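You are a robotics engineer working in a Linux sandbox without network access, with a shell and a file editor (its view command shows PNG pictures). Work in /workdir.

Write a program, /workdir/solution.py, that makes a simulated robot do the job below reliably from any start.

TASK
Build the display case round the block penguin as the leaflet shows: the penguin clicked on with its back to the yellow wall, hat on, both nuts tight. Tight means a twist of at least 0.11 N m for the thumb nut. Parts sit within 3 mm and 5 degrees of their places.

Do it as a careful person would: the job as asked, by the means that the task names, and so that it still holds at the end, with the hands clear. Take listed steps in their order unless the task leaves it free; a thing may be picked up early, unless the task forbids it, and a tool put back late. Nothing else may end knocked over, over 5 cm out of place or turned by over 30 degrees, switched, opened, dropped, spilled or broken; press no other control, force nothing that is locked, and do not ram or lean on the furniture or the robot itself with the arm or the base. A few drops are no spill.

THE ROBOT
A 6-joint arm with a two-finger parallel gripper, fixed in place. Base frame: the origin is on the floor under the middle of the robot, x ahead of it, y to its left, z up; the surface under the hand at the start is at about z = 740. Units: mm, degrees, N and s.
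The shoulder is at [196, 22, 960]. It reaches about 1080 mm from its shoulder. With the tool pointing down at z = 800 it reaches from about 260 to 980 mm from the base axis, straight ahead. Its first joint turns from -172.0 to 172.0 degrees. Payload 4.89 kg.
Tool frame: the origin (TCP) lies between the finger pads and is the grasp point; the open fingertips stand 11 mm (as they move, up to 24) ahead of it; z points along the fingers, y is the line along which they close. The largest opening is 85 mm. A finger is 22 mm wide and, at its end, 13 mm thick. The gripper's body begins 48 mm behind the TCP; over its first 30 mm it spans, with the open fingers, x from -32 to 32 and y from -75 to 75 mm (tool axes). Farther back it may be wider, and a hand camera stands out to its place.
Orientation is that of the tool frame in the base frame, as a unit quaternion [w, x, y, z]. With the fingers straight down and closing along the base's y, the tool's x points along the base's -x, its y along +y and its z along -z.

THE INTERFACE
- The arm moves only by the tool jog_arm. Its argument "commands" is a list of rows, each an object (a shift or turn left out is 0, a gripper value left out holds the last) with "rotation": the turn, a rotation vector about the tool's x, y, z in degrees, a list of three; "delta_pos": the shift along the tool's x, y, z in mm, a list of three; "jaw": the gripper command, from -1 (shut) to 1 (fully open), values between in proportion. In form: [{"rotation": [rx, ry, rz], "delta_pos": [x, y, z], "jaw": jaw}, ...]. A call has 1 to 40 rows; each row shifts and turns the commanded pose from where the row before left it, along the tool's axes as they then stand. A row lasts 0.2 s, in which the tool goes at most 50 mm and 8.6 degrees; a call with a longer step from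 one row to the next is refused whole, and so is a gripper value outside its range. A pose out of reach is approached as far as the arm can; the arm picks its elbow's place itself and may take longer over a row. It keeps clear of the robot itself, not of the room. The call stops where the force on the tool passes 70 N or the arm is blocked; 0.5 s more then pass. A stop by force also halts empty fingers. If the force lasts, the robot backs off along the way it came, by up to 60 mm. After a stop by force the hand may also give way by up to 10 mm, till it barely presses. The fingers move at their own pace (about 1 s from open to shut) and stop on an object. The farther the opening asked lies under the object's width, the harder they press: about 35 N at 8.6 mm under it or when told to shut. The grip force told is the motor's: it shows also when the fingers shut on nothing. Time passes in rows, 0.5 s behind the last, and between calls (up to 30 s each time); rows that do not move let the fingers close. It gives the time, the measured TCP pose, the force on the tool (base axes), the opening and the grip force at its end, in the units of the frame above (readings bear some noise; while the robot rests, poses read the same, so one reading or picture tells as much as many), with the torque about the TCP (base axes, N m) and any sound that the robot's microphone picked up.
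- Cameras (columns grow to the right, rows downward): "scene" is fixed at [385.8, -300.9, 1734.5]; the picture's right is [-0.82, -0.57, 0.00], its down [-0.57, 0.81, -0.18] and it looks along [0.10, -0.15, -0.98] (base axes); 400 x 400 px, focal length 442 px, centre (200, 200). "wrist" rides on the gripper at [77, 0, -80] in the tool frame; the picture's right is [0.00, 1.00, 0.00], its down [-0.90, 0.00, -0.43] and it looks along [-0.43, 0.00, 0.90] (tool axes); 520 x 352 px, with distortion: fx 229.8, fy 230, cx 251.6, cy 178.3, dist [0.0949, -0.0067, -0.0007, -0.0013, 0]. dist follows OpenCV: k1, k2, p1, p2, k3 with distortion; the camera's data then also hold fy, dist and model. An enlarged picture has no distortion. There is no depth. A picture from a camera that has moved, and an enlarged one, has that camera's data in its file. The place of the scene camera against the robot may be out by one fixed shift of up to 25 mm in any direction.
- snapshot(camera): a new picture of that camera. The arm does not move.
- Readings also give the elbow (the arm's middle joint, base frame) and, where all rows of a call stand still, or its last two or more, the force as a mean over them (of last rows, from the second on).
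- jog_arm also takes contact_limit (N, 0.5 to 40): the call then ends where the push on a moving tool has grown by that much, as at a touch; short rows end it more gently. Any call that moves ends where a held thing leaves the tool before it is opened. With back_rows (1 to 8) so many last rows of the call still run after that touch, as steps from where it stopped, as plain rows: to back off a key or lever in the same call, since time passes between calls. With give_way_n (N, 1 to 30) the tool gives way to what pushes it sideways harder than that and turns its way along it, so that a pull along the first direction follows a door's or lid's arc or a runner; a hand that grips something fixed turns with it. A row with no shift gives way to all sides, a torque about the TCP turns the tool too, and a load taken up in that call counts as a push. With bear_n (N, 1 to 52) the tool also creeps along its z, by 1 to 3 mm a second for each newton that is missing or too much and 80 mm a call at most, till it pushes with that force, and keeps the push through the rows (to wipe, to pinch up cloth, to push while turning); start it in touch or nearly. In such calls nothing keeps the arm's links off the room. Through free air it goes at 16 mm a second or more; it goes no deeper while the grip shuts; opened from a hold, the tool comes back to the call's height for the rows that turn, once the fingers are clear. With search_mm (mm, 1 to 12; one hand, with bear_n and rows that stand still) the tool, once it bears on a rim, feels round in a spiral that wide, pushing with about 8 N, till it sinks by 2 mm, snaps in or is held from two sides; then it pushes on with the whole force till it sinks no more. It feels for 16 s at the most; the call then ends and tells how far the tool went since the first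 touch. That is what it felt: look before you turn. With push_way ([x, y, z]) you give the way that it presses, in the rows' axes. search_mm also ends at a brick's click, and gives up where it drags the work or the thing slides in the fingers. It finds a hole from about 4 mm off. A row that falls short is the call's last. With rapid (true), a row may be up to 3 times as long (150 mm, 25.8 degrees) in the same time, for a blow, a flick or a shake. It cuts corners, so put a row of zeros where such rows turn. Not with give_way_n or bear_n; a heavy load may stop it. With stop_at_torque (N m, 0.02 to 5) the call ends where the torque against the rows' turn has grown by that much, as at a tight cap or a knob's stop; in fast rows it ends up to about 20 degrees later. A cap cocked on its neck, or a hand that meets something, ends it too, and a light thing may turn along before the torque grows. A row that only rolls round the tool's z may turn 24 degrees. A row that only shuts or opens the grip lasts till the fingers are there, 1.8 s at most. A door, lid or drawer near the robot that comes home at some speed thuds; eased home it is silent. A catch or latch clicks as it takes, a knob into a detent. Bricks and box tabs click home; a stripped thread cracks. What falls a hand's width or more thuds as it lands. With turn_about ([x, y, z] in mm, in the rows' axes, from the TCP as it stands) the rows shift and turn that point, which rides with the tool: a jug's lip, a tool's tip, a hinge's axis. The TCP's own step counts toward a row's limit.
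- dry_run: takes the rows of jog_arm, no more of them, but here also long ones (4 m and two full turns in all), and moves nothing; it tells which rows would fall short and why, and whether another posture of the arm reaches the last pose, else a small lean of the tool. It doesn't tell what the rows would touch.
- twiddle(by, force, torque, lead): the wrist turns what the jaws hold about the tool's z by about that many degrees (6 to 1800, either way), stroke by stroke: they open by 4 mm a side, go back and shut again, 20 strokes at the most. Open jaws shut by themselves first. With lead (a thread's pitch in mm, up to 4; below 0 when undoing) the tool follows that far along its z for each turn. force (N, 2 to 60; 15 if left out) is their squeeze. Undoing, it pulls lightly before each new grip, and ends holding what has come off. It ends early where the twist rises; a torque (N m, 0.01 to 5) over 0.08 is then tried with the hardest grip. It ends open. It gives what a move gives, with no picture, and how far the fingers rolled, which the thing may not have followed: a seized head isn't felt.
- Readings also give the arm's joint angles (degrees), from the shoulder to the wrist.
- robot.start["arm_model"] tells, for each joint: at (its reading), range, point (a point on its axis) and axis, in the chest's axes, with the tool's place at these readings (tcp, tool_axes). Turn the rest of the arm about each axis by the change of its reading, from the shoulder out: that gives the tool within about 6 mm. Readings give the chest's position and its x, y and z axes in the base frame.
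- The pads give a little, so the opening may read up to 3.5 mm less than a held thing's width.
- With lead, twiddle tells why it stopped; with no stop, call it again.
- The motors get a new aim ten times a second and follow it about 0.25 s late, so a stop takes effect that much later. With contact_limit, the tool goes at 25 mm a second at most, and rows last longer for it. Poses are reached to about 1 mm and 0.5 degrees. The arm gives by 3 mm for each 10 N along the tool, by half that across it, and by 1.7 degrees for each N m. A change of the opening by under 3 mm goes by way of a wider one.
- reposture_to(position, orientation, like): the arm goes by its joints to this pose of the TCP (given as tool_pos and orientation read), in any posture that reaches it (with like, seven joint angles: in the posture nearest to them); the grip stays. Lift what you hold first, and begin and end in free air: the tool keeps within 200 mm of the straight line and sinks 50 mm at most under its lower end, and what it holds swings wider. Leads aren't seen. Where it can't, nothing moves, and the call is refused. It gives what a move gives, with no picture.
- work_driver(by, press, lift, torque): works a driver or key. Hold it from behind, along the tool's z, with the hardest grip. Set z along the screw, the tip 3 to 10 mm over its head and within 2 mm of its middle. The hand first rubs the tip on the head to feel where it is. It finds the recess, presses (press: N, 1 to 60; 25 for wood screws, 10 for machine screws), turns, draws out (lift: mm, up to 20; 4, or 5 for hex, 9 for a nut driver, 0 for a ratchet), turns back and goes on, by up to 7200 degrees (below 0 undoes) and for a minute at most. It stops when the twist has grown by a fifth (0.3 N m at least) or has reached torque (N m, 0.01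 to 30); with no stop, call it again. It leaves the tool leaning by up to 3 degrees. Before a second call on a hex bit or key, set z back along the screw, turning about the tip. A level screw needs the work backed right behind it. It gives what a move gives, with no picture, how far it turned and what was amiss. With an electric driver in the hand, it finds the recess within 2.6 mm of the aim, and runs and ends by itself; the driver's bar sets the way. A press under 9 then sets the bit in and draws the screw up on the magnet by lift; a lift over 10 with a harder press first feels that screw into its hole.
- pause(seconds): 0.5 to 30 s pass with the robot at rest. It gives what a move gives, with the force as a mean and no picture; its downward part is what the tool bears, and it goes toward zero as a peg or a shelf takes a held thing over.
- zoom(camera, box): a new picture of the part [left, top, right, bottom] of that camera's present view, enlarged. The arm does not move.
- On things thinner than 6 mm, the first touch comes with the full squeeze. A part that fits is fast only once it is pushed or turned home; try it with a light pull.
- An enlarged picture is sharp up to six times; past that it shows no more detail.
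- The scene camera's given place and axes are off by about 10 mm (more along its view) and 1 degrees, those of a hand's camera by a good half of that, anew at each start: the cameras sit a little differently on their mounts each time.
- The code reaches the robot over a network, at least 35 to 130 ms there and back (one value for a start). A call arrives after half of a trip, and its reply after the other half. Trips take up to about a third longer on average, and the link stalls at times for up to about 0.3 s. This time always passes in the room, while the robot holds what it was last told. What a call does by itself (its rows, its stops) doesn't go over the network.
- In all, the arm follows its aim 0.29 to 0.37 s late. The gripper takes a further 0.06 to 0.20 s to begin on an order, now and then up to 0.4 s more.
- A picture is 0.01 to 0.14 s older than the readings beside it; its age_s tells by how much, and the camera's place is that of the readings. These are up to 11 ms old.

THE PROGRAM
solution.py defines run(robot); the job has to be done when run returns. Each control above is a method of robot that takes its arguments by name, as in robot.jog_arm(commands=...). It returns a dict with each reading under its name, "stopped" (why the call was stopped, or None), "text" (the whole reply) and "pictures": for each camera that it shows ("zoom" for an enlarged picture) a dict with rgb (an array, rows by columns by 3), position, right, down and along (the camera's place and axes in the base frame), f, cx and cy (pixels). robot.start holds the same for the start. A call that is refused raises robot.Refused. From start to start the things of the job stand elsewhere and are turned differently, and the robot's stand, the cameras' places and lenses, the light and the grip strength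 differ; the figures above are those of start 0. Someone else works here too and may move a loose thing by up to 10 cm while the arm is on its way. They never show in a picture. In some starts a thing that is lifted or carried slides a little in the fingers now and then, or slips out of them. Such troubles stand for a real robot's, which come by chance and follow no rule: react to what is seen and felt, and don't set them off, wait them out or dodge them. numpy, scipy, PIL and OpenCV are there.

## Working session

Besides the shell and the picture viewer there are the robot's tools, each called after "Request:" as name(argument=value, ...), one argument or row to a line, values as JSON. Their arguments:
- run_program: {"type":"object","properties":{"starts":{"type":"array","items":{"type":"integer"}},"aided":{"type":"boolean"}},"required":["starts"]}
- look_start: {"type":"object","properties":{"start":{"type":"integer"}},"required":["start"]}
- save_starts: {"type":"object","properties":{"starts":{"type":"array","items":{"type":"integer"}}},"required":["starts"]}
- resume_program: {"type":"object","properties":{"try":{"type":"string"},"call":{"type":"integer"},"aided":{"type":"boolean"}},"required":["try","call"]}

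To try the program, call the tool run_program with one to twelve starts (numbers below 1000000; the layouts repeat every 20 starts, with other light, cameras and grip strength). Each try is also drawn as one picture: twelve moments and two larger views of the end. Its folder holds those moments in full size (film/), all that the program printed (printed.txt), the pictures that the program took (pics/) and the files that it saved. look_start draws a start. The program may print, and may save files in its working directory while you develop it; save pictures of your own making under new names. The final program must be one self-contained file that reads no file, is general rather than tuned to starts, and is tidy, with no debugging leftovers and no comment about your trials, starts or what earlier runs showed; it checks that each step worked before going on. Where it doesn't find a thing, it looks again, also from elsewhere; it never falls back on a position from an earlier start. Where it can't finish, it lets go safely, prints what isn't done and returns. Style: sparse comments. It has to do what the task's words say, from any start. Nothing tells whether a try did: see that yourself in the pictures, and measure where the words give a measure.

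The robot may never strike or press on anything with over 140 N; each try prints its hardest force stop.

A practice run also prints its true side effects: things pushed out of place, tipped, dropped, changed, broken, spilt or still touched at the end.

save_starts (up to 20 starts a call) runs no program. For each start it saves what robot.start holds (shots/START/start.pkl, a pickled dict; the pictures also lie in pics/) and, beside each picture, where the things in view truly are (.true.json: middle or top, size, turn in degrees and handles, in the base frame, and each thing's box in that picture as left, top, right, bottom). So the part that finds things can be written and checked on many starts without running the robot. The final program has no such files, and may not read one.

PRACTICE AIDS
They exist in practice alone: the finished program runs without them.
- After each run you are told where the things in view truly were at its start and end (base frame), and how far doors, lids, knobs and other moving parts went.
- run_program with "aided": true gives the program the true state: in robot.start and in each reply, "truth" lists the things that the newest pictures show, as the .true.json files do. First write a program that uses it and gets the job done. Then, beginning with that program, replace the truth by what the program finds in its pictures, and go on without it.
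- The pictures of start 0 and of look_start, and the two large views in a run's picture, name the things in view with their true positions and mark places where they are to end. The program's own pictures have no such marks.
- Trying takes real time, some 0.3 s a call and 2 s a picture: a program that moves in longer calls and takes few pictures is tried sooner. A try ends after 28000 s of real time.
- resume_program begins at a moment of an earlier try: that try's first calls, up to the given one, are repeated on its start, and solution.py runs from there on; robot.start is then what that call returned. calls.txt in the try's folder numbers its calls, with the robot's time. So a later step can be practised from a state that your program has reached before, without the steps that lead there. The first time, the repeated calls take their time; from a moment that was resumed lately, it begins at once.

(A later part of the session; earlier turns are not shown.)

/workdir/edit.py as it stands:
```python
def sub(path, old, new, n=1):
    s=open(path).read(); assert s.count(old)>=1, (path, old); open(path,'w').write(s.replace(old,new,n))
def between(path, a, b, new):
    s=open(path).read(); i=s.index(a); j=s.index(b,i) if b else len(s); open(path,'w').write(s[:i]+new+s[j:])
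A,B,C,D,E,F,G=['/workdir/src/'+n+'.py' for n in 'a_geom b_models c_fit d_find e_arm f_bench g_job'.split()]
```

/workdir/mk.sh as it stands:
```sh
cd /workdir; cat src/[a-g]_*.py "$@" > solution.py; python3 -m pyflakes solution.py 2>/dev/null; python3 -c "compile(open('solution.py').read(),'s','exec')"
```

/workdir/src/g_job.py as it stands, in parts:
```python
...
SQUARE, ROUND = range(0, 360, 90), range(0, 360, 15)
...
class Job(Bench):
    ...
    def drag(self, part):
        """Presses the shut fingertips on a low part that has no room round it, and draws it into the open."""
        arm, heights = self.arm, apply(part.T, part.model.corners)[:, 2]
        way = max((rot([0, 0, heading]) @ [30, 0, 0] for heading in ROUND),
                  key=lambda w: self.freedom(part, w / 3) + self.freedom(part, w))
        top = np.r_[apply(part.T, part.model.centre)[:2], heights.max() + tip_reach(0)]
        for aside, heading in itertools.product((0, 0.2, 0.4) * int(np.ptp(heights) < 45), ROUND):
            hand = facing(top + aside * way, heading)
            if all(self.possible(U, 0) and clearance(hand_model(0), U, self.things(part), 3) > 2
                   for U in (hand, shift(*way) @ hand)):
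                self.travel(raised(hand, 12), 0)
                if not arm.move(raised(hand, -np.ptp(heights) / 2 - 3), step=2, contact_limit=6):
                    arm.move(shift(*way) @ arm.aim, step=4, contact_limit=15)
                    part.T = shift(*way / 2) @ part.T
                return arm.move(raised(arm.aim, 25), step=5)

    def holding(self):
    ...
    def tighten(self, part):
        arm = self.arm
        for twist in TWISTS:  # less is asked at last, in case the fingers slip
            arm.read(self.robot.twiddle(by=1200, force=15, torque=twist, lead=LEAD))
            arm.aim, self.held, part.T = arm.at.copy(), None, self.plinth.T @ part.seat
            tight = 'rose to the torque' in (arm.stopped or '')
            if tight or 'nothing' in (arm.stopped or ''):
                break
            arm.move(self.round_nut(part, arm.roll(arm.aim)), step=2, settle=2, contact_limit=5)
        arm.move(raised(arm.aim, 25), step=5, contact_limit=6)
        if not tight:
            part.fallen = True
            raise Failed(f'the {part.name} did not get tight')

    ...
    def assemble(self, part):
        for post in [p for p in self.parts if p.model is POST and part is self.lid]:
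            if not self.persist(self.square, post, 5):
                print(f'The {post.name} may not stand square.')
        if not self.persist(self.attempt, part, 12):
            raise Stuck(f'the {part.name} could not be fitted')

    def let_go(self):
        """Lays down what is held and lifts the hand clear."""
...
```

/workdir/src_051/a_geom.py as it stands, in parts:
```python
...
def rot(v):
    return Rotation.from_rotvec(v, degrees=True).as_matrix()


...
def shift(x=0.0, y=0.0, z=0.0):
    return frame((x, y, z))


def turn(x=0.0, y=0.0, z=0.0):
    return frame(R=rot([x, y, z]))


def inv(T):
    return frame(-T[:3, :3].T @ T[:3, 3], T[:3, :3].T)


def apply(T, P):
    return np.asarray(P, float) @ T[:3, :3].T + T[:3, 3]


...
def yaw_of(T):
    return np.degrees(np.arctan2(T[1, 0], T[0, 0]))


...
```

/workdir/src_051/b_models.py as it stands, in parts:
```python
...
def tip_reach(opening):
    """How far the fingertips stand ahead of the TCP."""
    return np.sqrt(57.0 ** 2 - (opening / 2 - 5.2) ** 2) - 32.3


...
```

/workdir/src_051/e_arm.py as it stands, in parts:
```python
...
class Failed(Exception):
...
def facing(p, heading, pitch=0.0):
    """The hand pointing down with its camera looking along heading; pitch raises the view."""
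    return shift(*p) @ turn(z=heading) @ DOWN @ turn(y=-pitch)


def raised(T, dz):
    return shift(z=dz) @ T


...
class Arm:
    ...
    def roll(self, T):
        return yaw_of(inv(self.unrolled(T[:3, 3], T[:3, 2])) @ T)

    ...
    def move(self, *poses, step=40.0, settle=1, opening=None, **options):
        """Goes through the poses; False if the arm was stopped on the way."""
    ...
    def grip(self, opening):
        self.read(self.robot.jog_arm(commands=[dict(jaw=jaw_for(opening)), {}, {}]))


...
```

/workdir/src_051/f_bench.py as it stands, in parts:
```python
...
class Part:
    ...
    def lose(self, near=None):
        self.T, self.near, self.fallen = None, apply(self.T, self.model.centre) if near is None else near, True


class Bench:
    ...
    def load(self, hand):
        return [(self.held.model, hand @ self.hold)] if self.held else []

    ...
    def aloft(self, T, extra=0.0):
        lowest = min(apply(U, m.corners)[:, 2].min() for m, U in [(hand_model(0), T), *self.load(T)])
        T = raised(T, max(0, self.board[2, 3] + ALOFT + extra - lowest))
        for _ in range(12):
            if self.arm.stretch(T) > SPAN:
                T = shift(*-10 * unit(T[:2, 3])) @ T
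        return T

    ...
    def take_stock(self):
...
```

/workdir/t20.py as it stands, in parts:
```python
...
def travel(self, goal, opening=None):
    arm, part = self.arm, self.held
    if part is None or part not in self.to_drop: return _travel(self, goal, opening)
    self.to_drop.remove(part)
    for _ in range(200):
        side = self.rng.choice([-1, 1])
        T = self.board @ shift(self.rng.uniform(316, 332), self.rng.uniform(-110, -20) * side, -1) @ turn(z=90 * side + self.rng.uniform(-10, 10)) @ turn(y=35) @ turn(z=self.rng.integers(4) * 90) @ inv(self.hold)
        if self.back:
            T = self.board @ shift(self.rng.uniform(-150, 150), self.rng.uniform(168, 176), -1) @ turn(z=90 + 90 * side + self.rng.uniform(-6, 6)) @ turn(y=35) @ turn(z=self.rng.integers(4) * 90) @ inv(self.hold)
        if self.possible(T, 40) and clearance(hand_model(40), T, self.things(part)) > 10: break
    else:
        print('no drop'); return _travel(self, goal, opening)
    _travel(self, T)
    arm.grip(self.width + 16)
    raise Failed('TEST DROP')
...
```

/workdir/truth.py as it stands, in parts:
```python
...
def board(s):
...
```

Request:
run_program(
  starts=[80,76,77,71],
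  aided=true,
)

```text
start 80: the program ran to its end; ended at 254 s after 100 calls; force stops 0; side effects: none; picture: runs/052_start80/film.png
truly, at the start (base frame, mm): case plinth middle [463.0, -407.0, 815.0], turned 133.0 degrees; corner post middle [296.0, -499.0, 798.0], turned -135.0 degrees; corner post middle [246.0, -548.0, 798.0], turned -135.0 degrees; acrylic pane middle [567.0, -218.0, 797.0], turned -135.0 degrees; acrylic pane middle [606.0, -257.0, 797.0], turned -135.0 degrees; acrylic pane middle [644.0, -296.0, 797.0], turned -135.0 degrees; case lid middle [361.0, -682.0, 761.0], turned -147.0 degrees; block penguin middle [386.0, -505.0, 786.0], turned -123.0 degrees; red bobble hat middle [589.0, -480.0, 760.0], turned 12.0 degrees; thumb nut middle [370.0, -326.0, 747.0], turned 141.0 degrees; thumb nut middle [337.0, -440.0, 755.0], turned -36.0 degrees; folded yellow t-shirt middle [117.0, -760.0, 771.0], turned -134.0 degrees; folded yellow t-shirt middle [127.0, -764.0, 750.0], turned -136.0 degrees
truly, at the end (base frame, mm): case plinth middle [463.0, -407.0, 815.0], turned 133.0 degrees; corner post middle [529.0, -410.0, 818.0], turned -46.0 degrees; corner post middle [246.0, -548.0, 798.0], turned -135.0 degrees; acrylic pane middle [606.0, -257.0, 797.0], turned -135.0 degrees; acrylic pane middle [644.0, -296.0, 797.0], turned -135.0 degrees; case lid middle [361.0, -682.0, 761.0], turned -147.0 degrees; block penguin middle [386.0, -505.0, 786.0], turned -123.0 degrees; red bobble hat middle [589.0, -480.0, 760.0], turned 12.0 degrees; thumb nut middle [370.0, -326.0, 747.0], turned 141.0 degrees; thumb nut middle [337.0, -440.0, 755.0], turned -36.0 degrees; case work board middle [501.0, -436.0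, 754.0], turned -135.0 degrees; case leaflet middle [748.0, -634.0, 873.0], turned -136.0 degrees
left post: stopped in row 3: the force on the tool changed by as much as was asked; the commanded pose now lies on the row's line, as far along as the tool got
left post: the left post slipped out
placed
cpu 78 wall 236 pics 30

start 76: the program ran to its end; ended at 325 s after 133 calls; force stops 0; side effects: none; picture: runs/052_start76/film.png
truly, at the start (base frame, mm): case plinth middle [556.0, -363.0, 815.0], turned 128.0 degrees; corner post middle [306.0, -395.0, 798.0], turned -137.0 degrees; corner post middle [254.0, -442.0, 798.0], turned -137.0 degrees; acrylic pane middle [587.0, -124.0, 797.0], turned -137.0 degrees; acrylic pane middle [624.0, -164.0, 797.0], turned -137.0 degrees; acrylic pane middle [661.0, -205.0, 797.0], turned -137.0 degrees; case lid middle [367.0, -507.0, 761.0], turned 118.0 degrees; block penguin middle [340.0, -362.0, 786.0], turned -54.0 degrees; red bobble hat middle [355.0, -256.0, 757.0], turned -126.0 degrees; thumb nut middle [421.0, -290.0, 755.0], turned -62.0 degrees; thumb nut middle [480.0, -248.0, 755.0], turned -170.0 degrees; case work board middle [513.0, -339.0, 754.0], turned -137.0 degrees
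truly, at the end (base frame, mm): case plinth middle [556.0, -363.0, 815.0], turned 128.0 degrees; corner post middle [621.0, -371.0, 818.0], turned 38.0 degrees; corner post middle [255.0, -442.0, 798.0], turned -137.0 degrees; acrylic pane middle [587.0, -124.0, 797.0], turned -137.0 degrees; acrylic pane middle [624.0, -164.0, 797.0], turned -137.0 degrees; acrylic pane middle [661.0, -205.0, 797.0], turned -137.0 degrees; case lid middle [367.0, -507.0, 761.0], turned 118.0 degrees; block penguin middle [340.0, -362.0, 786.0], turned -54.0 degrees; red bobble hat middle [355.0, -255.0, 757.0], turned -126.0 degrees; thumb nut middle [421.0, -290.0, 755.0], turned -62.0 degrees; thumb nut middle [480.0, -248.0, 755.0], turned -170.0 degrees; case work board middle [513.0, -339.0, 754.0], turned -137.0 degrees; case leaflet middle [631.0, -628.0, 873.0], turned -135.0 degrees
left post: TEST DROP
bare [375. -39.] part [335. -39.   1.]
placed
cpu 100 wall 307 pics 37

start 77: the program ran to its end; ended at 623 s after 248 calls; force stops 0; side effects: none; picture: runs/052_start77/film.png
truly, at the start (base frame, mm): case plinth middle [531.0, -340.0, 815.0], turned -113.0 degrees; corner post middle [325.0, -408.0, 798.0], turned -133.0 degrees; corner post middle [277.0, -459.0, 798.0], turned -133.0 degrees; acrylic pane middle [585.0, -117.0, 797.0], turned -133.0 degrees; acrylic pane middle [625.0, -154.0, 797.0], turned -133.0 degrees; acrylic pane middle [665.0, -192.0, 797.0], turned -133.0 degrees; case lid middle [473.0, -518.0, 761.0], turned 156.0 degrees; block penguin middle [607.0, -433.0, 786.0], turned 46.0 degrees; red bobble hat middle [489.0, -141.0, 758.0], turned 23.0 degrees; thumb nut middle [376.0, -366.0, 755.0], turned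 -44.0 degrees; thumb nut middle [605.0, -45.0, 755.0], turned -129.0 degrees
truly, at the end (base frame, mm): case plinth middle [531.0, -340.0, 815.0], turned -113.0 degrees; corner post middle [558.0, -562.0, 749.0], turned -42.0 degrees; acrylic pane middle [585.0, -117.0, 797.0], turned -133.0 degrees; acrylic pane middle [625.0, -154.0, 797.0], turned -133.0 degrees; acrylic pane middle [665.0, -192.0, 797.0], turned -133.0 degrees; case lid middle [472.0, -518.0, 761.0], turned 156.0 degrees; block penguin middle [607.0, -433.0, 786.0], turned 46.0 degrees; red bobble hat middle [489.0, -141.0, 758.0], turned 23.0 degrees; thumb nut middle [376.0, -366.0, 755.0], turned -44.0 degrees; thumb nut middle [605.0, -45.0, 755.0], turned -129.0 degrees; case leaflet middle [734.0, -560.0, 873.0], turned -137.0 degrees; case work board middle [528.0, -337.0, 754.0], turned -133.0 degrees; crumpled yellow t-shirt middle [354.0, -832.0, 773.0]
left post: TEST DROP
drag True [159. 177.   1.] -> [145. 174.   1.]
left post: the left post cannot be grasped
drag True [156. 177.   1.] -> [142. 174.   1.]
left post: the left post cannot be grasped
drag True [155. 178.   1.] -> [140. 174.   1.]
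left post: the left post cannot be grasped
drag True [154. 178.   1.] -> [140. 174.   1.]
left post: the left post cannot be grasped
drag True [152. 177.   1.] -> [137. 174.   1.]
left post: the left post cannot be grasped
drag True [146. 176.   1.] -> [132. 173.   1.]
left post: the left post cannot be grasped
STUCK the left post could not be fitted
cpu 191 wall 492 pics 66

start 71: the program ran to its end; ended at 513 s after 197 calls; force stops 0; side effects: none; picture: runs/052_start71/film.png
truly, at the start (base frame, mm): case plinth middle [642.0, -348.0, 815.0], turned 130.0 degrees; corner post middle [395.0, -384.0, 798.0], turned -136.0 degrees; corner post middle [345.0, -432.0, 798.0], turned -136.0 degrees; acrylic pane middle [671.0, -108.0, 797.0], turned -136.0 degrees; acrylic pane middle [709.0, -148.0, 797.0], turned -136.0 degrees; acrylic pane middle [747.0, -187.0, 797.0], turned -136.0 degrees; case lid middle [410.0, -513.0, 761.0], turned 5.0 degrees; block penguin middle [469.0, -329.0, 786.0], turned -38.0 degrees; red bobble hat middle [567.0, -482.0, 760.0], turned 122.0 degrees; thumb nut middle [516.0, -206.0, 755.0], turned 133.0 degrees; thumb nut middle [649.0, -84.0, 755.0], turned -125.0 degrees; case work board middle [602.0, -325.0, 754.0], turned -136.0 degrees
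truly, at the end (base frame, mm): case plinth middle [642.0, -348.0, 815.0], turned 130.0 degrees; corner post middle [707.0, -353.0, 818.0], turned -49.0 degrees; corner post middle [345.0, -432.0, 798.0], turned -136.0 degrees; acrylic pane middle [671.0, -108.0, 797.0], turned -136.0 degrees; acrylic pane middle [710.0, -148.0, 797.0], turned -136.0 degrees; acrylic pane middle [748.0, -188.0, 797.0], turned -136.0 degrees; case lid middle [409.0, -513.0, 761.0], turned 5.0 degrees; block penguin middle [469.0, -329.0, 786.0], turned -38.0 degrees; red bobble hat middle [566.0, -481.0, 760.0], turned 122.0 degrees; thumb nut middle [516.0, -206.0, 755.0], turned 133.0 degrees; thumb nut middle [648.0, -84.0, 755.0], turned -125.0 degrees; case work board middle [602.0, -324.0, 754.0], turned -136.0 degrees; case leaflet middle [830.0, -553.0, 873.0], turned -125.0 degrees; crumpled yellow t-shirt middle [1143.0, -328.0, 767.0]
left post: TEST DROP
left post: the hand met something beside the left post
placed
cpu 142 wall 436 pics 49
```

```bash
cd /workdir && grep -A5 '> drag' runs/052_start77/log.txt | grep jog_arm | sed -e "s/{'contact_limit': \([0-9]*\)}/cl\1/; s/jog_arm //; s/  */ /g" | cut -c1-150 | head -9; grep -c . runs/052_start77/calls.txt
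```

```text
[ 87 216s] {} -> None [547.9, -573.7, 945.8] F [-0.02, -0.01, 0.09] M [0.0, -0.04, -0.02] w 0.0 29.6 
[ 89 225s] cl6 -> TOUCH [547.4, -573.7, 781.6] F [0.1, -0.1, 0.2] M [-0.01, 0.01, -0.02] w 0.0 29.7 
[ 94 236s] {} -> None [553.0, -482.5, 945.9] F [-0.54, 0.39, -0.11] M [-0.01, 0.02, 0.01] w 85.2 0.1 
[118 290s] {} -> None [550.5, -572.3, 946.1] F [0.04, -0.11, 0.04] M [-0.01, 0.0, -0.01] w 0.0 30.2 
[120 299s] cl6 -> TOUCH [550.8, -573.5, 781.5] F [-0.5, 0.6, -0.6] M [-0.02, 0.0, -0.01] w 0.0 30.6 
[125 310s] {} -> None [552.1, -479.2, 946.3] F [-0.17, 0.51, -0.14] M [-0.02, -0.02, 0.02] w 85.3 0.1 
[149 364s] {} -> None [551.8, -571.4, 946.1] F [0.26, -0.09, -0.04] M [0.0, -0.01, -0.02] w 0.1 29.3 
[151 374s] cl6 -> TOUCH [551.8, -572.0, 781.7] F [0.1, -0.6, 1.0] M [0.03, 0.01, 0.01] w 0.1 27.7 
[156 385s] {} -> None [556.2, -480.2, 947.0] F [-0.34, 0.07, 0.19] M [-0.01, 0.0, -0.01] w 85.4 0.1 
248
```

```bash
cd /workdir && python3 - <<'E'
from edit import *
sub(G,"arm.move(shift(*way) @ arm.aim, step=4, contact_limit=15)\n                    part.T","arm.move(arm.aim, arm.aim, shift(*way) @ arm.aim, step=2, bear_n=10)\n                    part.T")
E
sed -i 's/self.rng.uniform(316, 332)/self.rng.uniform(326, 338)/; s/turn(y=35)/turn(y=self.rng.uniform(25, 40))/g' t20.py; sh mk.sh dbg.py t20.py
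```

```text
(no output)
```

Request:
run_program(
  starts=[80,76,77,71],
  aided=true,
)

```text
start 80: the program ran to its end; ended at 262 s after 120 calls; force stops 0; side effects: none; picture: runs/053_start80/film.png
truly, at the start (base frame, mm): case plinth middle [463.0, -407.0, 815.0], turned 133.0 degrees; corner post middle [296.0, -499.0, 798.0], turned -135.0 degrees; corner post middle [246.0, -548.0, 798.0], turned -135.0 degrees; acrylic pane middle [567.0, -218.0, 797.0], turned -135.0 degrees; acrylic pane middle [606.0, -257.0, 797.0], turned -135.0 degrees; acrylic pane middle [644.0, -296.0, 797.0], turned -135.0 degrees; case lid middle [361.0, -682.0, 761.0], turned -147.0 degrees; block penguin middle [386.0, -505.0, 786.0], turned -123.0 degrees; red bobble hat middle [589.0, -480.0, 760.0], turned 12.0 degrees; thumb nut middle [370.0, -326.0, 747.0], turned 141.0 degrees; thumb nut middle [337.0, -440.0, 755.0], turned -36.0 degrees; folded yellow t-shirt middle [117.0, -760.0, 771.0], turned -134.0 degrees; folded yellow t-shirt middle [127.0, -764.0, 750.0], turned -136.0 degrees
truly, at the end (base frame, mm): case plinth middle [463.0, -407.0, 815.0], turned 133.0 degrees; corner post middle [528.0, -410.0, 818.0], turned -137.0 degrees; corner post middle [246.0, -548.0, 798.0], turned -135.0 degrees; acrylic pane middle [606.0, -257.0, 797.0], turned -135.0 degrees; acrylic pane middle [644.0, -296.0, 797.0], turned -135.0 degrees; case lid middle [361.0, -682.0, 761.0], turned -147.0 degrees; block penguin middle [386.0, -505.0, 786.0], turned -123.0 degrees; red bobble hat middle [589.0, -480.0, 760.0], turned 12.0 degrees; thumb nut middle [370.0, -326.0, 747.0], turned 141.0 degrees; thumb nut middle [337.0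, -440.0, 755.0], turned -36.0 degrees; case work board middle [501.0, -436.0, 754.0], turned -135.0 degrees; case leaflet middle [748.0, -634.0, 873.0], turned -136.0 degrees
left post: stopped in row 7: the held thing left the tool; the commanded pose is now the measured one
placed
cpu 90 wall 264 pics 36

start 76: the program ran to its end; ended at 245 s after 113 calls; force stops 0; side effects: none; picture: runs/053_start76/film.png
truly, at the start (base frame, mm): case plinth middle [556.0, -363.0, 815.0], turned 128.0 degrees; corner post middle [306.0, -395.0, 798.0], turned -137.0 degrees; corner post middle [254.0, -442.0, 798.0], turned -137.0 degrees; acrylic pane middle [587.0, -124.0, 797.0], turned -137.0 degrees; acrylic pane middle [624.0, -164.0, 797.0], turned -137.0 degrees; acrylic pane middle [661.0, -205.0, 797.0], turned -137.0 degrees; case lid middle [367.0, -507.0, 761.0], turned 118.0 degrees; block penguin middle [340.0, -362.0, 786.0], turned -54.0 degrees; red bobble hat middle [355.0, -256.0, 757.0], turned -126.0 degrees; thumb nut middle [421.0, -290.0, 755.0], turned -62.0 degrees; thumb nut middle [480.0, -248.0, 755.0], turned -170.0 degrees; case work board middle [513.0, -339.0, 754.0], turned -137.0 degrees
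truly, at the end (base frame, mm): case plinth middle [556.0, -363.0, 815.0], turned 128.0 degrees; corner post middle [621.0, -370.0, 818.0], turned 38.0 degrees; corner post middle [255.0, -442.0, 798.0], turned -137.0 degrees; acrylic pane middle [587.0, -124.0, 797.0], turned -137.0 degrees; acrylic pane middle [624.0, -164.0, 797.0], turned -137.0 degrees; acrylic pane middle [661.0, -205.0, 797.0], turned -137.0 degrees; case lid middle [367.0, -507.0, 761.0], turned 118.0 degrees; block penguin middle [340.0, -362.0, 786.0], turned -54.0 degrees; red bobble hat middle [355.0, -255.0, 757.0], turned -126.0 degrees; thumb nut middle [421.0, -290.0, 755.0], turned -62.0 degrees; thumb nut middle [480.0, -248.0, 755.0], turned -170.0 degrees; case work board middle [513.0, -339.0, 754.0], turned -137.0 degrees; case leaflet middle [631.0, -628.0, 873.0], turned -135.0 degrees
left post: TEST DROP
bare [375. -12.] part [328. -12.   1.]
placed
cpu 49 wall 204 pics 33

start 77: the program ran to its end; ended at 493 s after 203 calls; force stops 0; side effects: none; picture: runs/053_start77/film.png
truly, at the start (base frame, mm): case plinth middle [531.0, -340.0, 815.0], turned -113.0 degrees; corner post middle [325.0, -408.0, 798.0], turned -133.0 degrees; corner post middle [277.0, -459.0, 798.0], turned -133.0 degrees; acrylic pane middle [585.0, -117.0, 797.0], turned -133.0 degrees; acrylic pane middle [625.0, -154.0, 797.0], turned -133.0 degrees; acrylic pane middle [665.0, -192.0, 797.0], turned -133.0 degrees; case lid middle [473.0, -518.0, 761.0], turned 156.0 degrees; block penguin middle [607.0, -433.0, 786.0], turned 46.0 degrees; red bobble hat middle [489.0, -141.0, 758.0], turned 23.0 degrees; thumb nut middle [376.0, -366.0, 755.0], turned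 -44.0 degrees; thumb nut middle [605.0, -45.0, 755.0], turned -129.0 degrees
truly, at the end (base frame, mm): case plinth middle [531.0, -340.0, 815.0], turned -113.0 degrees; corner post middle [506.0, -279.0, 818.0], turned 157.0 degrees; corner post middle [277.0, -459.0, 798.0], turned -133.0 degrees; acrylic pane middle [585.0, -117.0, 797.0], turned -133.0 degrees; acrylic pane middle [625.0, -154.0, 797.0], turned -133.0 degrees; acrylic pane middle [665.0, -192.0, 797.0], turned -133.0 degrees; case lid middle [472.0, -518.0, 761.0], turned 156.0 degrees; block penguin middle [607.0, -433.0, 786.0], turned 46.0 degrees; red bobble hat middle [489.0, -141.0, 758.0], turned 23.0 degrees; thumb nut middle [376.0, -366.0, 755.0], turned -44.0 degrees; thumb nut middle [605.0, -45.0, 755.0], turned -129.0 degrees; case work board middle [528.0, -337.0, 754.0], turned -133.0 degrees; case leaflet middle [734.0, -560.0, 873.0], turned -137.0 degrees
left post: TEST DROP
drag True [ 23. 168.   1.] -> [  8. 173.   1.]
left post: the left post cannot be grasped
drag True [ -5. 178.   1.] -> [-20. 175.   1.]
left post: the left post cannot be grasped
placed
cpu 137 wall 404 pics 55

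start 71: the program ran to its end; ended at 387 s after 155 calls; force stops 0; side effects: none; picture: runs/053_start71/film.png
truly, at the start (base frame, mm): case plinth middle [642.0, -348.0, 815.0], turned 130.0 degrees; corner post middle [395.0, -384.0, 798.0], turned -136.0 degrees; corner post middle [345.0, -432.0, 798.0], turned -136.0 degrees; acrylic pane middle [671.0, -108.0, 797.0], turned -136.0 degrees; acrylic pane middle [709.0, -148.0, 797.0], turned -136.0 degrees; acrylic pane middle [747.0, -187.0, 797.0], turned -136.0 degrees; case lid middle [410.0, -513.0, 761.0], turned 5.0 degrees; block penguin middle [469.0, -329.0, 786.0], turned -38.0 degrees; red bobble hat middle [567.0, -482.0, 760.0], turned 122.0 degrees; thumb nut middle [516.0, -206.0, 755.0], turned 133.0 degrees; thumb nut middle [649.0, -84.0, 755.0], turned -125.0 degrees; case work board middle [602.0, -325.0, 754.0], turned -136.0 degrees
truly, at the end (base frame, mm): case plinth middle [643.0, -348.0, 815.0], turned 131.0 degrees; corner post middle [708.0, -353.0, 818.0], turned 40.0 degrees; corner post middle [345.0, -432.0, 798.0], turned -136.0 degrees; acrylic pane middle [671.0, -108.0, 797.0], turned -136.0 degrees; acrylic pane middle [709.0, -148.0, 797.0], turned -136.0 degrees; acrylic pane middle [747.0, -187.0, 797.0], turned -136.0 degrees; case lid middle [410.0, -513.0, 761.0], turned 5.0 degrees; block penguin middle [469.0, -329.0, 786.0], turned -38.0 degrees; red bobble hat middle [567.0, -482.0, 760.0], turned 122.0 degrees; thumb nut middle [516.0, -206.0, 755.0], turned 133.0 degrees; thumb nut middle [649.0, -84.0, 755.0], turned -125.0 degrees; case work board middle [602.0, -325.0, 754.0], turned -136.0 degrees; case leaflet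 middle [830.0, -553.0, 873.0], turned -125.0 degrees
left post: TEST DROP
placed
cpu 88 wall 318 pics 42
```

```bash
cd /workdir && cp t20.py t21.py && cat >> t21.py <<'E'
_look_round = Job.look_round
def look_round(self, part):
    if not getattr(self, 'shoved', False) and part.fallen:
        self.shoved, arm = True, self.arm
        P = apply(inv(self.board) @ part.T, part.model.corners)
        y = P[:, 1].mean(); x = P[np.abs(P[:, 1] - y) < 60, 0].min() - 18
        hand = min((facing(apply(self.board, [x, y, 2.5 + tip_reach(0)]), yaw_of(self.board) + h) for h in (0, 180)), key=lambda T: abs(arm.roll(T)))
        self.travel(hand, 0)
        arm.move(shift(*self.board[:3, 0] * 130) @ hand, step=4, contact_limit=2.5)
        at = apply(arm.at, [0, 0, tip_reach(0)]) + self.board[:3, 0] * 20
        arm.move(raised(shift(*self.board[:3, 0] * -6) @ arm.aim, 40), step=5)
        part.lose(at); self.unsure = True
        raise Failed('TEST SHOVE')
    _look_round(self, part)
Job.look_round = look_round
def _run(robot):
    job = Job(robot)
    job.take_stock()
    job.back = False
    job.rng = np.random.default_rng(int(time.time() * 1000))
    job.to_drop = [job.parts[2]]
    try: job.assemble(job.parts[2]); print('placed')
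    except Stuck as e:
        print('STUCK', e); job.let_go(); return
E
sed -i 's/self.rng.uniform(326, 338)/self.rng.uniform(318, 330)/' t21.py; sh mk.sh dbg.py t21.py
```

```text
(no output)
```

Request:
run_program(
  starts=[76,75,62],
  aided=true,
)

```text
start 76: the program ran to its end; ended at 502 s after 187 calls; force stops 0; side effects: none; picture: runs/054_start76/film.png
truly, at the start (base frame, mm): case plinth middle [556.0, -363.0, 815.0], turned 128.0 degrees; corner post middle [306.0, -395.0, 798.0], turned -137.0 degrees; corner post middle [254.0, -442.0, 798.0], turned -137.0 degrees; acrylic pane middle [587.0, -124.0, 797.0], turned -137.0 degrees; acrylic pane middle [624.0, -164.0, 797.0], turned -137.0 degrees; acrylic pane middle [661.0, -205.0, 797.0], turned -137.0 degrees; case lid middle [367.0, -507.0, 761.0], turned 118.0 degrees; block penguin middle [340.0, -362.0, 786.0], turned -54.0 degrees; red bobble hat middle [355.0, -256.0, 757.0], turned -126.0 degrees; thumb nut middle [421.0, -290.0, 755.0], turned -62.0 degrees; thumb nut middle [480.0, -248.0, 755.0], turned -170.0 degrees; case work board middle [513.0, -339.0, 754.0], turned -137.0 degrees
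truly, at the end (base frame, mm): case plinth middle [556.0, -363.0, 815.0], turned 128.0 degrees; corner post middle [620.0, -371.0, 818.0], turned 38.0 degrees; corner post middle [254.0, -442.0, 798.0], turned -137.0 degrees; acrylic pane middle [587.0, -124.0, 797.0], turned -137.0 degrees; acrylic pane middle [624.0, -165.0, 797.0], turned -137.0 degrees; acrylic pane middle [661.0, -205.0, 797.0], turned -137.0 degrees; case lid middle [367.0, -507.0, 761.0], turned 118.0 degrees; block penguin middle [339.0, -362.0, 786.0], turned -54.0 degrees; red bobble hat middle [355.0, -256.0, 757.0], turned -126.0 degrees; thumb nut middle [421.0, -290.0, 755.0], turned -62.0 degrees; thumb nut middle [480.0, -248.0, 755.0], turned -170.0 degrees; case work board middle [513.0, -339.0, 754.0], turned -137.0 degrees; case leaflet middle [631.0, -628.0, 873.0], turned -135.0 degrees
left post: TEST DROP
left post: TEST SHOVE
bare [410. -12.] part [404. -12.   1.]
drag True [404. -12.   1.] -> [389. -13.   1.]
left post: the left post cannot be grasped
bare [410. -13.] part [376. -13.   1.]
placed
cpu 178 wall 421 pics 49

start 75: the program ran to its end; ended at 646 s after 224 calls; force stops 0; side effects: club pile was pushed out of place; picture: runs/054_start75/film.png
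truly, at the start (base frame, mm): case plinth middle [420.0, -262.0, 815.0], turned -136.0 degrees; corner post middle [253.0, -362.0, 798.0], turned -136.0 degrees; corner post middle [203.0, -411.0, 798.0], turned -136.0 degrees; acrylic pane middle [525.0, -84.0, 797.0], turned -136.0 degrees; acrylic pane middle [564.0, -123.0, 797.0], turned -136.0 degrees; acrylic pane middle [602.0, -162.0, 797.0], turned -136.0 degrees; case lid middle [336.0, -531.0, 761.0], turned 49.0 degrees; block penguin middle [277.0, -313.0, 786.0], turned 141.0 degrees; red bobble hat middle [661.0, -332.0, 758.0], turned -54.0 degrees; thumb nut middle [626.0, -276.0, 755.0], turned -24.0 degrees; thumb nut middle [500.0, -157.0, 755.0], turned -45.0 degrees; case work board middle [458.0, -301.0, 754.0], turned -136.0 degrees; case leaflet middle [693.0, -539.0, 873.0], turned -126.0 degrees
truly, at the end (base frame, mm): case plinth middle [420.0, -262.0, 815.0], turned -136.0 degrees; corner post middle [421.0, -196.0, 818.0], turned 44.0 degrees; corner post middle [203.0, -411.0, 798.0], turned -136.0 degrees; acrylic pane middle [525.0, -84.0, 797.0], turned -136.0 degrees; acrylic pane middle [564.0, -123.0, 797.0], turned -136.0 degrees; acrylic pane middle [602.0, -162.0, 797.0], turned -136.0 degrees; case lid middle [336.0, -531.0, 761.0], turned 49.0 degrees; block penguin middle [277.0, -313.0, 786.0], turned 141.0 degrees; red bobble hat middle [662.0, -332.0, 757.0], turned -53.0 degrees; thumb nut middle [626.0, -276.0, 755.0], turned -24.0 degrees; thumb nut middle [500.0, -157.0, 755.0], turned -45.0 degrees; case work board middle [458.0, -301.0, 754.0], turned -136.0 degrees
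left post: TEST DROP
left post: TEST SHOVE
bare [415. -32.] part [415. -32.   1.]
drag None [415. -32.   1.] -> [415. -32.   1.]
left post: the left post cannot be grasped
bare [415. -32.] part [414. -32.   1.]
drag True [414. -32.   1.] -> [399. -32.   1.]
left post: the left post cannot be grasped
bare [415. -31.] part [386. -31.   1.]
placed
cpu 247 wall 556 pics 59

start 62: the program ran to its end; ended at 175 s after 73 calls; force stops 0; side effects: none; picture: runs/054_start62/film.png
truly, at the start (base frame, mm): case plinth middle [500.0, -394.0, 815.0], turned -135.0 degrees; corner post middle [334.0, -497.0, 798.0], turned -135.0 degrees; corner post middle [285.0, -547.0, 798.0], turned -135.0 degrees; acrylic pane middle [603.0, -214.0, 797.0], turned -135.0 degrees; acrylic pane middle [642.0, -253.0, 797.0], turned -135.0 degrees; acrylic pane middle [681.0, -292.0, 797.0], turned -135.0 degrees; case lid middle [429.0, -683.0, 761.0], turned -173.0 degrees; block penguin middle [622.0, -554.0, 786.0], turned 116.0 degrees; red bobble hat middle [558.0, -477.0, 760.0], turned 30.0 degrees; thumb nut middle [498.0, -530.0, 755.0], turned 16.0 degrees; thumb nut middle [725.0, -233.0, 755.0], turned -129.0 degrees
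truly, at the end (base frame, mm): case plinth middle [500.0, -394.0, 815.0], turned -135.0 degrees; corner post middle [499.0, -328.0, 818.0], turned -45.0 degrees; corner post middle [285.0, -547.0, 798.0], turned -135.0 degrees; acrylic pane middle [603.0, -214.0, 797.0], turned -135.0 degrees; acrylic pane middle [642.0, -253.0, 797.0], turned -135.0 degrees; acrylic pane middle [681.0, -292.0, 797.0], turned -135.0 degrees; case lid middle [429.0, -683.0, 761.0], turned -173.0 degrees; block penguin middle [622.0, -554.0, 786.0], turned 116.0 degrees; red bobble hat middle [558.0, -477.0, 760.0], turned 30.0 degrees; thumb nut middle [498.0, -530.0, 755.0], turned 16.0 degrees; case work board middle [539.0, -433.0, 754.0], turned -135.0 degrees
left post: stopped in row 3: the force on the tool changed by as much as was asked; the commanded pose now lies on the row's line, as far along as the tool got
placed
cpu 45 wall 152 pics 21
```

```bash
cd /workdir && python3 - <<'E'
import pickle,glob
last=None
for f in sorted(glob.glob('runs/054_start75/v0*.pkl')):
    c=[tuple(t['centre'][:2]) for t in pickle.load(open(f,'rb'))['truth'] or [] if 'folded' in t['name'] and t['centre'][2]>760]
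    if c and c!=last: print(f[-7:-4],c); last=c
E
grep -n -e '> drag' -e 'measure POST' -e 'TOUCH' runs/054_start75/log.txt | cut -c1-75 | sed -n 2,14p
```

```text
004 [(117.0, -618.0)]
021 [(83.0, -656.0)]
61:[ 60 138s] f017 measure POST v [16, 17, 18] 0.85 n717 d [-4.6  2.8  3.4 
62:[ 60 138s] f018 measure POST v [16, 17, 18] 0.86 n720 d [-0.9 -1.5 -4.8 
63:[ 60 138s] f019 measure POST v [16, 17, 18] 0.87 n727 d [  1.8   1.1 -14
64:[ 60 138s] f020 measure POST v [16, 17, 18] 0.86 n696 d [-3.3 -1.8 -8.8 
65:[ 60 138s] f021 measure POST v [16, 17, 18] 0.87 n730 d [-2.1  1.3 -0.8 
67:[ 66 175s] f022 measure POST v [19, 20] 0.85 n525 d [ 0.4 -0.1  0.2 -0. 
70:[ 70 194s]     jog_arm {'contact_limit': 2.5} -> TOUCH [157.0, -550.5, 7
75:[ 81 212s] f023 measure POST v [21, 22, 23] 0.76 n666 d [-2.5  2.  -2.9 
76:[ 81 212s] f024 measure POST v [21, 22, 23] 0.76 n668 d [ -3.6   3.2   4
77:[ 81 212s] f025 measure POST v [21, 22, 23] 0.76 n663 d [-11.5  -5.5 -10
78:[ 81 212s] f026 measure POST v [21, 22, 23] 0.70 n618 d [ -2.5   0.1  11
79:[ 81 212s] f027 measure POST v [21, 22, 23] 0.76 n662 d [-0.1 -4.1 -0.8 
80:[ 81 212s] f028 measure POST v [21, 22, 23] 0.75 n636 d [ 9.3  8.7 -0.4 
```

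```bash
cd /workdir && python3 - <<'E'
from edit import *
sub(G,"itertools.product((0, 0.2, 0.4) * int(np.ptp(heights) < 45), ROUND):","itertools.product((0, 0.2, 0.35, 0.5), ROUND):")
sub(G,"""        way = max((rot([0, 0, heading])""","""        if np.ptp(heights) > 45:
            return
        way = max((rot([0, 0, heading])""")
sub(G,"""                return arm.move(raised(arm.aim, 25), step=5)
""","""                arm.move(raised(arm.aim, 25), step=5, contact_limit=6)
                return
""")
sub(G,"arm.move(arm.aim, arm.aim, shift(*way) @ arm.aim, step=2, bear_n=10)","arm.move(shift(*way) @ arm.aim, step=1.5, bear_n=10)")
E
cat > t22.py <<'E'

_travel = Job.travel
def travel(self, goal, opening=None):
    arm, part = self.arm, self.held
    if part is None or part not in self.to_drop: return _travel(self, goal, opening)
    self.to_drop.remove(part)
    up, over = self.aloft(arm.aim), self.aloft(goal)
    arm.move(up, step=20, settle=0)
    k = self.rng.uniform(0, 0.7)
    arm.move(shift(*(over - up)[:3, 3] * k) @ up @ turn(*self.rng.normal(size=3) * [10, 10, 0]), settle=2)
    arm.grip(self.width + 20)
    raise Failed('TEST DROP')
Job.travel = travel
_gently = Job.close_gently
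def close_gently(self, width):
    _gently(self, width); print('squeeze', width, self.arm.opening, self.arm.squeeze, end='; ')
Job.close_gently = close_gently
def _run(robot):
    job = Job(robot)
    job.take_stock()
    job.rng = np.random.default_rng(int(time.time() * 1000))
    job.to_drop = job.parts[:2]
    try:
        for part in job.parts[:2]: job.assemble(part)
        print('placed')
    except Stuck as e:
        print('STUCK', e); job.let_go(); return
E
sh mk.sh dbg.py t22.py; grep -A24 'def drag' src/g_job.py
```

```text
    def drag(self, part):
        """Presses the shut fingertips on a low part that has no room round it, and draws it into the open."""
        arm, heights = self.arm, apply(part.T, part.model.corners)[:, 2]
        if np.ptp(heights) > 45:
            return
        way = max((rot([0, 0, heading]) @ [30, 0, 0] for heading in ROUND),
                  key=lambda w: self.freedom(part, w / 3) + self.freedom(part, w))
        top = np.r_[apply(part.T, part.model.centre)[:2], heights.max() + tip_reach(0)]
        for aside, heading in itertools.product((0, 0.2, 0.35, 0.5), ROUND):
            hand = facing(top + aside * way, heading)
            if all(self.possible(U, 0) and clearance(hand_model(0), U, self.things(part), 3) > 2
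                   for U in (hand, shift(*way) @ hand)):
                self.travel(raised(hand, 12), 0)
                if not arm.move(raised(hand, -np.ptp(heights) / 2 - 3), step=2, contact_limit=6):
                    arm.move(shift(*way) @ arm.aim, step=1.5, bear_n=10)
                    part.T = shift(*way / 2) @ part.T
                arm.move(raised(arm.aim, 25), step=5, contact_limit=6)
                return

    def holding(self):
        return max(self.width - 3, 1.2) < self.arm.opening < self.width + 3 and self.arm.squeeze > 6

    def fit_hold(self, view, T, sigma, reach):
        pivot = inv(T) @ view.hand @ shift(z=8)
        return fit_edges(self.held.model, T, [view], sigma, reach, pivot, self.blockers(view.hand, self.held), None)
```

Request:
run_program(
  starts=[121,95,91,105,64,67],
  aided=true,
)

```text
start 121: the program ran to its end; ended at 524 s after 226 calls; force stops 0; side effects: none; picture: runs/055_start121/film.png
truly, at the start (base frame, mm): case plinth middle [467.0, -387.0, 815.0], turned -56.0 degrees; corner post middle [345.0, -496.0, 798.0], turned -139.0 degrees; corner post middle [292.0, -542.0, 798.0], turned -139.0 degrees; acrylic pane middle [634.0, -234.0, 797.0], turned -139.0 degrees; acrylic pane middle [670.0, -275.0, 797.0], turned -139.0 degrees; acrylic pane middle [706.0, -317.0, 797.0], turned -139.0 degrees; case lid middle [390.0, -664.0, 761.0], turned 116.0 degrees; block penguin middle [627.0, -518.0, 786.0], turned -21.0 degrees; red bobble hat middle [586.0, -636.0, 757.0], turned 130.0 degrees; thumb nut middle [438.0, -519.0, 755.0], turned 51.0 degrees; thumb nut middle [732.0, -491.0, 755.0], turned -18.0 degrees
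truly, at the end (base frame, mm): case plinth middle [467.0, -387.0, 815.0], turned -56.0 degrees; corner post middle [345.0, -496.0, 798.0], turned -139.0 degrees; corner post middle [292.0, -542.0, 798.0], turned -139.0 degrees; acrylic pane middle [634.0, -234.0, 797.0], turned -139.0 degrees; acrylic pane middle [670.0, -275.0, 797.0], turned -139.0 degrees; acrylic pane middle [706.0, -317.0, 797.0], turned -139.0 degrees; case lid middle [390.0, -664.0, 761.0], turned 116.0 degrees; block penguin middle [464.0, -389.0, 811.0], turned -55.0 degrees; red bobble hat middle [467.0, -387.0, 851.0], turned -56.0 degrees; thumb nut middle [438.0, -519.0, 755.0], turned 51.0 degrees; thumb nut middle [732.0, -491.0, 755.0], turned -18.0 degrees; case work board middle [554.0, -447.0, 754.0], turned -139.0 degrees; case leaflet middle [777.0, -671.0, 873.0], turned -138.0 degrees
squeeze 33 32.0 18.2; penguin: TEST DROP
squeeze 33 31.6 18.1; hat: the hat is not seen where it was
squeeze 33 32.1 18.5; hat: TEST DROP
squeeze 33 32.0 23.2; placed
cpu 150 wall 581 pics 66

start 95: the program ran to its end; ended at 943 s after 359 calls; force stops 0; side effects: none; picture: runs/055_start95/film.png
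truly, at the start (base frame, mm): case plinth middle [420.0, -262.0, 815.0], turned -136.0 degrees; corner post middle [253.0, -362.0, 798.0], turned -136.0 degrees; corner post middle [203.0, -411.0, 798.0], turned -136.0 degrees; acrylic pane middle [525.0, -84.0, 797.0], turned -136.0 degrees; acrylic pane middle [564.0, -123.0, 797.0], turned -136.0 degrees; acrylic pane middle [602.0, -162.0, 797.0], turned -136.0 degrees; case lid middle [336.0, -531.0, 761.0], turned 49.0 degrees; block penguin middle [277.0, -313.0, 786.0], turned 141.0 degrees; red bobble hat middle [661.0, -332.0, 758.0], turned -54.0 degrees; thumb nut middle [626.0, -276.0, 755.0], turned -24.0 degrees; thumb nut middle [500.0, -157.0, 755.0], turned -45.0 degrees; folded yellow t-shirt middle [117.0, -618.0, 771.0], turned -134.0 degrees; folded yellow t-shirt middle [127.0, -623.0, 750.0], turned -136.0 degrees; case work board middle [458.0, -301.0, 754.0], turned -136.0 degrees
truly, at the end (base frame, mm): case plinth middle [420.0, -262.0, 815.0], turned -136.0 degrees; corner post middle [253.0, -362.0, 798.0], turned -177.0 degrees; corner post middle [203.0, -411.0, 798.0], turned -136.0 degrees; acrylic pane middle [526.0, -84.0, 797.0], turned -136.0 degrees; acrylic pane middle [564.0, -123.0, 797.0], turned -136.0 degrees; acrylic pane middle [602.0, -162.0, 797.0], turned -136.0 degrees; case lid middle [336.0, -531.0, 761.0], turned 49.0 degrees; block penguin middle [417.0, -259.0, 811.0], turned -136.0 degrees; red bobble hat middle [420.0, -262.0, 851.0], turned -136.0 degrees; thumb nut middle [626.0, -276.0, 755.0], turned -24.0 degrees; thumb nut middle [500.0, -157.0, 755.0], turned -45.0 degrees; case work board middle [458.0, -301.0, 754.0], turned -136.0 degrees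; case leaflet middle [693.0, -539.0, 873.0], turned -126.0 degrees
squeeze 33 31.8 21.4; penguin: TEST DROP
squeeze 76 75.4 21.2; squeeze 33 31.7 21.4; squeeze 33 31.9 25.9; squeeze 33 32.1 20.8; hat: TEST DROP
squeeze 35 31.9 25.8; squeeze 33 32.0 21.3; squeeze 33 32.0 21.1; squeeze 33 32.0 21.4; placed
cpu 304 wall 989 pics 94

start 91: the program ran to its end; ended at 521 s after 228 calls; force stops 0; side effects: none; picture: runs/055_start91/film.png
truly, at the start (base frame, mm): case plinth middle [642.0, -348.0, 815.0], turned 130.0 degrees; corner post middle [395.0, -384.0, 798.0], turned -136.0 degrees; corner post middle [345.0, -432.0, 798.0], turned -136.0 degrees; acrylic pane middle [671.0, -108.0, 797.0], turned -136.0 degrees; acrylic pane middle [709.0, -148.0, 797.0], turned -136.0 degrees; acrylic pane middle [747.0, -187.0, 797.0], turned -136.0 degrees; case lid middle [410.0, -513.0, 761.0], turned 5.0 degrees; block penguin middle [469.0, -329.0, 786.0], turned -38.0 degrees; red bobble hat middle [567.0, -482.0, 760.0], turned 122.0 degrees; thumb nut middle [516.0, -206.0, 755.0], turned 133.0 degrees; thumb nut middle [649.0, -84.0, 755.0], turned -125.0 degrees; black two-by-four brick middle [945.0, 204.0, 746.0], turned -135.0 degrees; case work board middle [602.0, -325.0, 754.0], turned -136.0 degrees; black two-by-four brick middle [989.0, 113.0, 746.0], turned -133.0 degrees
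truly, at the end (base frame, mm): case plinth middle [642.0, -348.0, 815.0], turned 131.0 degrees; corner post middle [395.0, -384.0, 798.0], turned -136.0 degrees; corner post middle [345.0, -432.0, 798.0], turned -136.0 degrees; acrylic pane middle [671.0, -108.0, 797.0], turned -136.0 degrees; acrylic pane middle [709.0, -148.0, 797.0], turned -136.0 degrees; acrylic pane middle [747.0, -187.0, 797.0], turned -136.0 degrees; case lid middle [409.0, -513.0, 761.0], turned 6.0 degrees; block penguin middle [645.0, -346.0, 811.0], turned 131.0 degrees; red bobble hat middle [642.0, -348.0, 851.0], turned 131.0 degrees; thumb nut middle [516.0, -206.0, 755.0], turned 133.0 degrees; thumb nut middle [649.0, -84.0, 755.0], turned -125.0 degrees; case work board middle [602.0, -325.0, 754.0], turned -136.0 degrees; case leaflet middle [830.0, -553.0, 873.0], turned -125.0 degrees
penguin: the penguin is not seen where it was
squeeze 33 32.1 20.7; penguin: TEST DROP
squeeze 33 31.9 20.8; squeeze 33 31.9 20.0; hat: TEST DROP
squeeze 33 31.8 20.7; placed
cpu 164 wall 618 pics 62

start 105: the program ran to its end; ended at 769 s after 283 calls; force stops 0; side effects: none; picture: runs/055_start105/film.png
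truly, at the start (base frame, mm): case plinth middle [410.0, -269.0, 815.0], turned 107.0 degrees; corner post middle [276.0, -348.0, 798.0], turned -136.0 degrees; corner post middle [225.0, -396.0, 798.0], turned -136.0 degrees; acrylic pane middle [552.0, -73.0, 797.0], turned -136.0 degrees; acrylic pane middle [590.0, -113.0, 797.0], turned -136.0 degrees; acrylic pane middle [628.0, -153.0, 797.0], turned -136.0 degrees; case lid middle [372.0, -528.0, 761.0], turned 83.0 degrees; block penguin middle [488.0, -434.0, 786.0], turned 69.0 degrees; red bobble hat middle [592.0, -289.0, 760.0], turned -42.0 degrees; thumb nut middle [678.0, -252.0, 755.0], turned 56.0 degrees; thumb nut middle [466.0, -136.0, 755.0], turned 157.0 degrees; case work board middle [482.0, -289.0, 754.0], turned -136.0 degrees; case leaflet middle [694.0, -486.0, 873.0], turned -134.0 degrees
truly, at the end (base frame, mm): case plinth middle [410.0, -269.0, 815.0], turned 107.0 degrees; corner post middle [276.0, -348.0, 798.0], turned -136.0 degrees; corner post middle [225.0, -396.0, 798.0], turned -136.0 degrees; acrylic pane middle [552.0, -73.0, 797.0], turned -136.0 degrees; acrylic pane middle [590.0, -113.0, 797.0], turned -136.0 degrees; acrylic pane middle [628.0, -153.0, 797.0], turned -136.0 degrees; case lid middle [372.0, -528.0, 761.0], turned 83.0 degrees; block penguin middle [414.0, -267.0, 811.0], turned 107.0 degrees; red bobble hat middle [410.0, -269.0, 851.0], turned -73.0 degrees; thumb nut middle [678.0, -252.0, 755.0], turned 56.0 degrees; thumb nut middle [466.0, -136.0, 755.0], turned 157.0 degrees; case work board middle [482.0, -289.0, 754.0], turned -136.0 degrees; case leaflet middle [694.0, -486.0, 873.0], turned -134.0 degrees
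squeeze 33 31.8 22.3; penguin: TEST DROP
squeeze 33 32.0 22.2; squeeze 33 31.8 18.4; squeeze 33 31.8 18.9; hat: TEST DROP
squeeze 33 32.2 22.2; hat: the hat is not seen where it was
squeeze 33 32.1 21.3; placed
cpu 291 wall 867 pics 81

start 64: the program ran to its end; ended at 592 s after 227 calls; force stops 0; side effects: none; picture: runs/055_start64/film.png
truly, at the start (base frame, mm): case plinth middle [477.0, -371.0, 815.0], turned -69.0 degrees; corner post middle [284.0, -515.0, 798.0], turned -135.0 degrees; corner post middle [235.0, -564.0, 798.0], turned -135.0 degrees; acrylic pane middle [555.0, -234.0, 797.0], turned -135.0 degrees; acrylic pane middle [594.0, -273.0, 797.0], turned -135.0 degrees; acrylic pane middle [633.0, -312.0, 797.0], turned -135.0 degrees; case lid middle [454.0, -619.0, 761.0], turned 32.0 degrees; block penguin middle [352.0, -490.0, 786.0], turned -67.0 degrees; red bobble hat middle [709.0, -317.0, 760.0], turned -135.0 degrees; thumb nut middle [594.0, -474.0, 755.0], turned -137.0 degrees; thumb nut middle [710.0, -438.0, 755.0], turned -4.0 degrees
truly, at the end (base frame, mm): case plinth middle [477.0, -371.0, 815.0], turned -69.0 degrees; corner post middle [284.0, -515.0, 798.0], turned -135.0 degrees; corner post middle [235.0, -564.0, 798.0], turned -135.0 degrees; acrylic pane middle [555.0, -234.0, 797.0], turned -135.0 degrees; acrylic pane middle [594.0, -273.0, 797.0], turned -135.0 degrees; case lid middle [454.0, -619.0, 761.0], turned 32.0 degrees; block penguin middle [474.0, -373.0, 811.0], turned -69.0 degrees; red bobble hat middle [477.0, -371.0, 851.0], turned -68.0 degrees; thumb nut middle [594.0, -474.0, 755.0], turned -137.0 degrees; case work board middle [490.0, -452.0,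 754.0], turned -135.0 degrees; case leaflet middle [657.0, -687.0, 873.0], turned -138.0 degrees
squeeze 33 32.0 19.2; penguin: TEST DROP
squeeze 76 75.6 18.9; squeeze 33 32.1 19.1; squeeze 33 32.3 23.3; squeeze 33 32.1 20.0; hat: TEST DROP
squeeze 33 32.0 19.0; placed
cpu 186 wall 640 pics 62

start 67: the program ran to its end; ended at 1296 s after 468 calls; force stops 0; side effects: none; picture: runs/055_start67/film.png
truly, at the start (base frame, mm): case plinth middle [422.0, -308.0, 815.0], turned -124.0 degrees; corner post middle [240.0, -399.0, 798.0], turned -137.0 degrees; corner post middle [189.0, -446.0, 798.0], turned -137.0 degrees; acrylic pane middle [519.0, -126.0, 797.0], turned -137.0 degrees; acrylic pane middle [556.0, -166.0, 797.0], turned -137.0 degrees; acrylic pane middle [594.0, -207.0, 797.0], turned -137.0 degrees; case lid middle [365.0, -513.0, 761.0], turned -138.0 degrees; block penguin middle [224.0, -535.0, 786.0], turned 30.0 degrees; red bobble hat middle [604.0, -103.0, 760.0], turned 159.0 degrees; thumb nut middle [684.0, -250.0, 755.0], turned -84.0 degrees; thumb nut middle [548.0, -362.0, 755.0], turned 18.0 degrees; folded yellow t-shirt middle [81.0, -654.0, 771.0], turned -134.0 degrees; folded yellow t-shirt middle [91.0, -658.0, 750.0], turned -136.0 degrees; crumpled yellow t-shirt middle [284.0, -832.0, 773.0]; case work board middle [447.0, -342.0, 754.0], turned -137.0 degrees; case leaflet middle [643.0, -587.0, 873.0], turned -129.0 degrees
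truly, at the end (base frame, mm): case plinth middle [422.0, -307.0, 815.0], turned -123.0 degrees; corner post middle [240.0, -399.0, 798.0], turned -137.0 degrees; corner post middle [189.0, -446.0, 798.0], turned -137.0 degrees; acrylic pane middle [516.0, -123.0, 797.0], turned -137.0 degrees; acrylic pane middle [557.0, -167.0, 797.0], turned -137.0 degrees; acrylic pane middle [594.0, -207.0, 797.0], turned -137.0 degrees; case lid middle [365.0, -513.0, 761.0], turned -138.0 degrees; block penguin middle [419.0, -305.0, 811.0], turned -123.0 degrees; red bobble hat middle [422.0, -307.0, 851.0], turned 57.0 degrees; thumb nut middle [684.0, -250.0, 755.0], turned -84.0 degrees; thumb nut middle [548.0, -362.0, 755.0], turned 18.0 degrees; case work board middle [447.0, -342.0, 754.0], turned -137.0 degrees; case leaflet middle [643.0, -587.0, 873.0], turned -129.0 degrees
squeeze 33 32.0 19.5; penguin: TEST DROP
squeeze 51 45.1 18.5; penguin: the hand met something beside the penguin
squeeze 42 36.7 16.9; squeeze 33 32.2 20.2; penguin: the penguin is not seen where it was
squeeze 33 31.8 19.7; squeeze 33 31.8 19.7; squeeze 33 32.0 19.6; hat: TEST DROP
squeeze 39 32.0 19.7; squeeze 33 32.0 19.6; squeeze 33 32.0 19.5; squeeze 33 32.0 19.2; squeeze 33 31.9 19.9; placed
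cpu 526 wall 1444 pics 109
```

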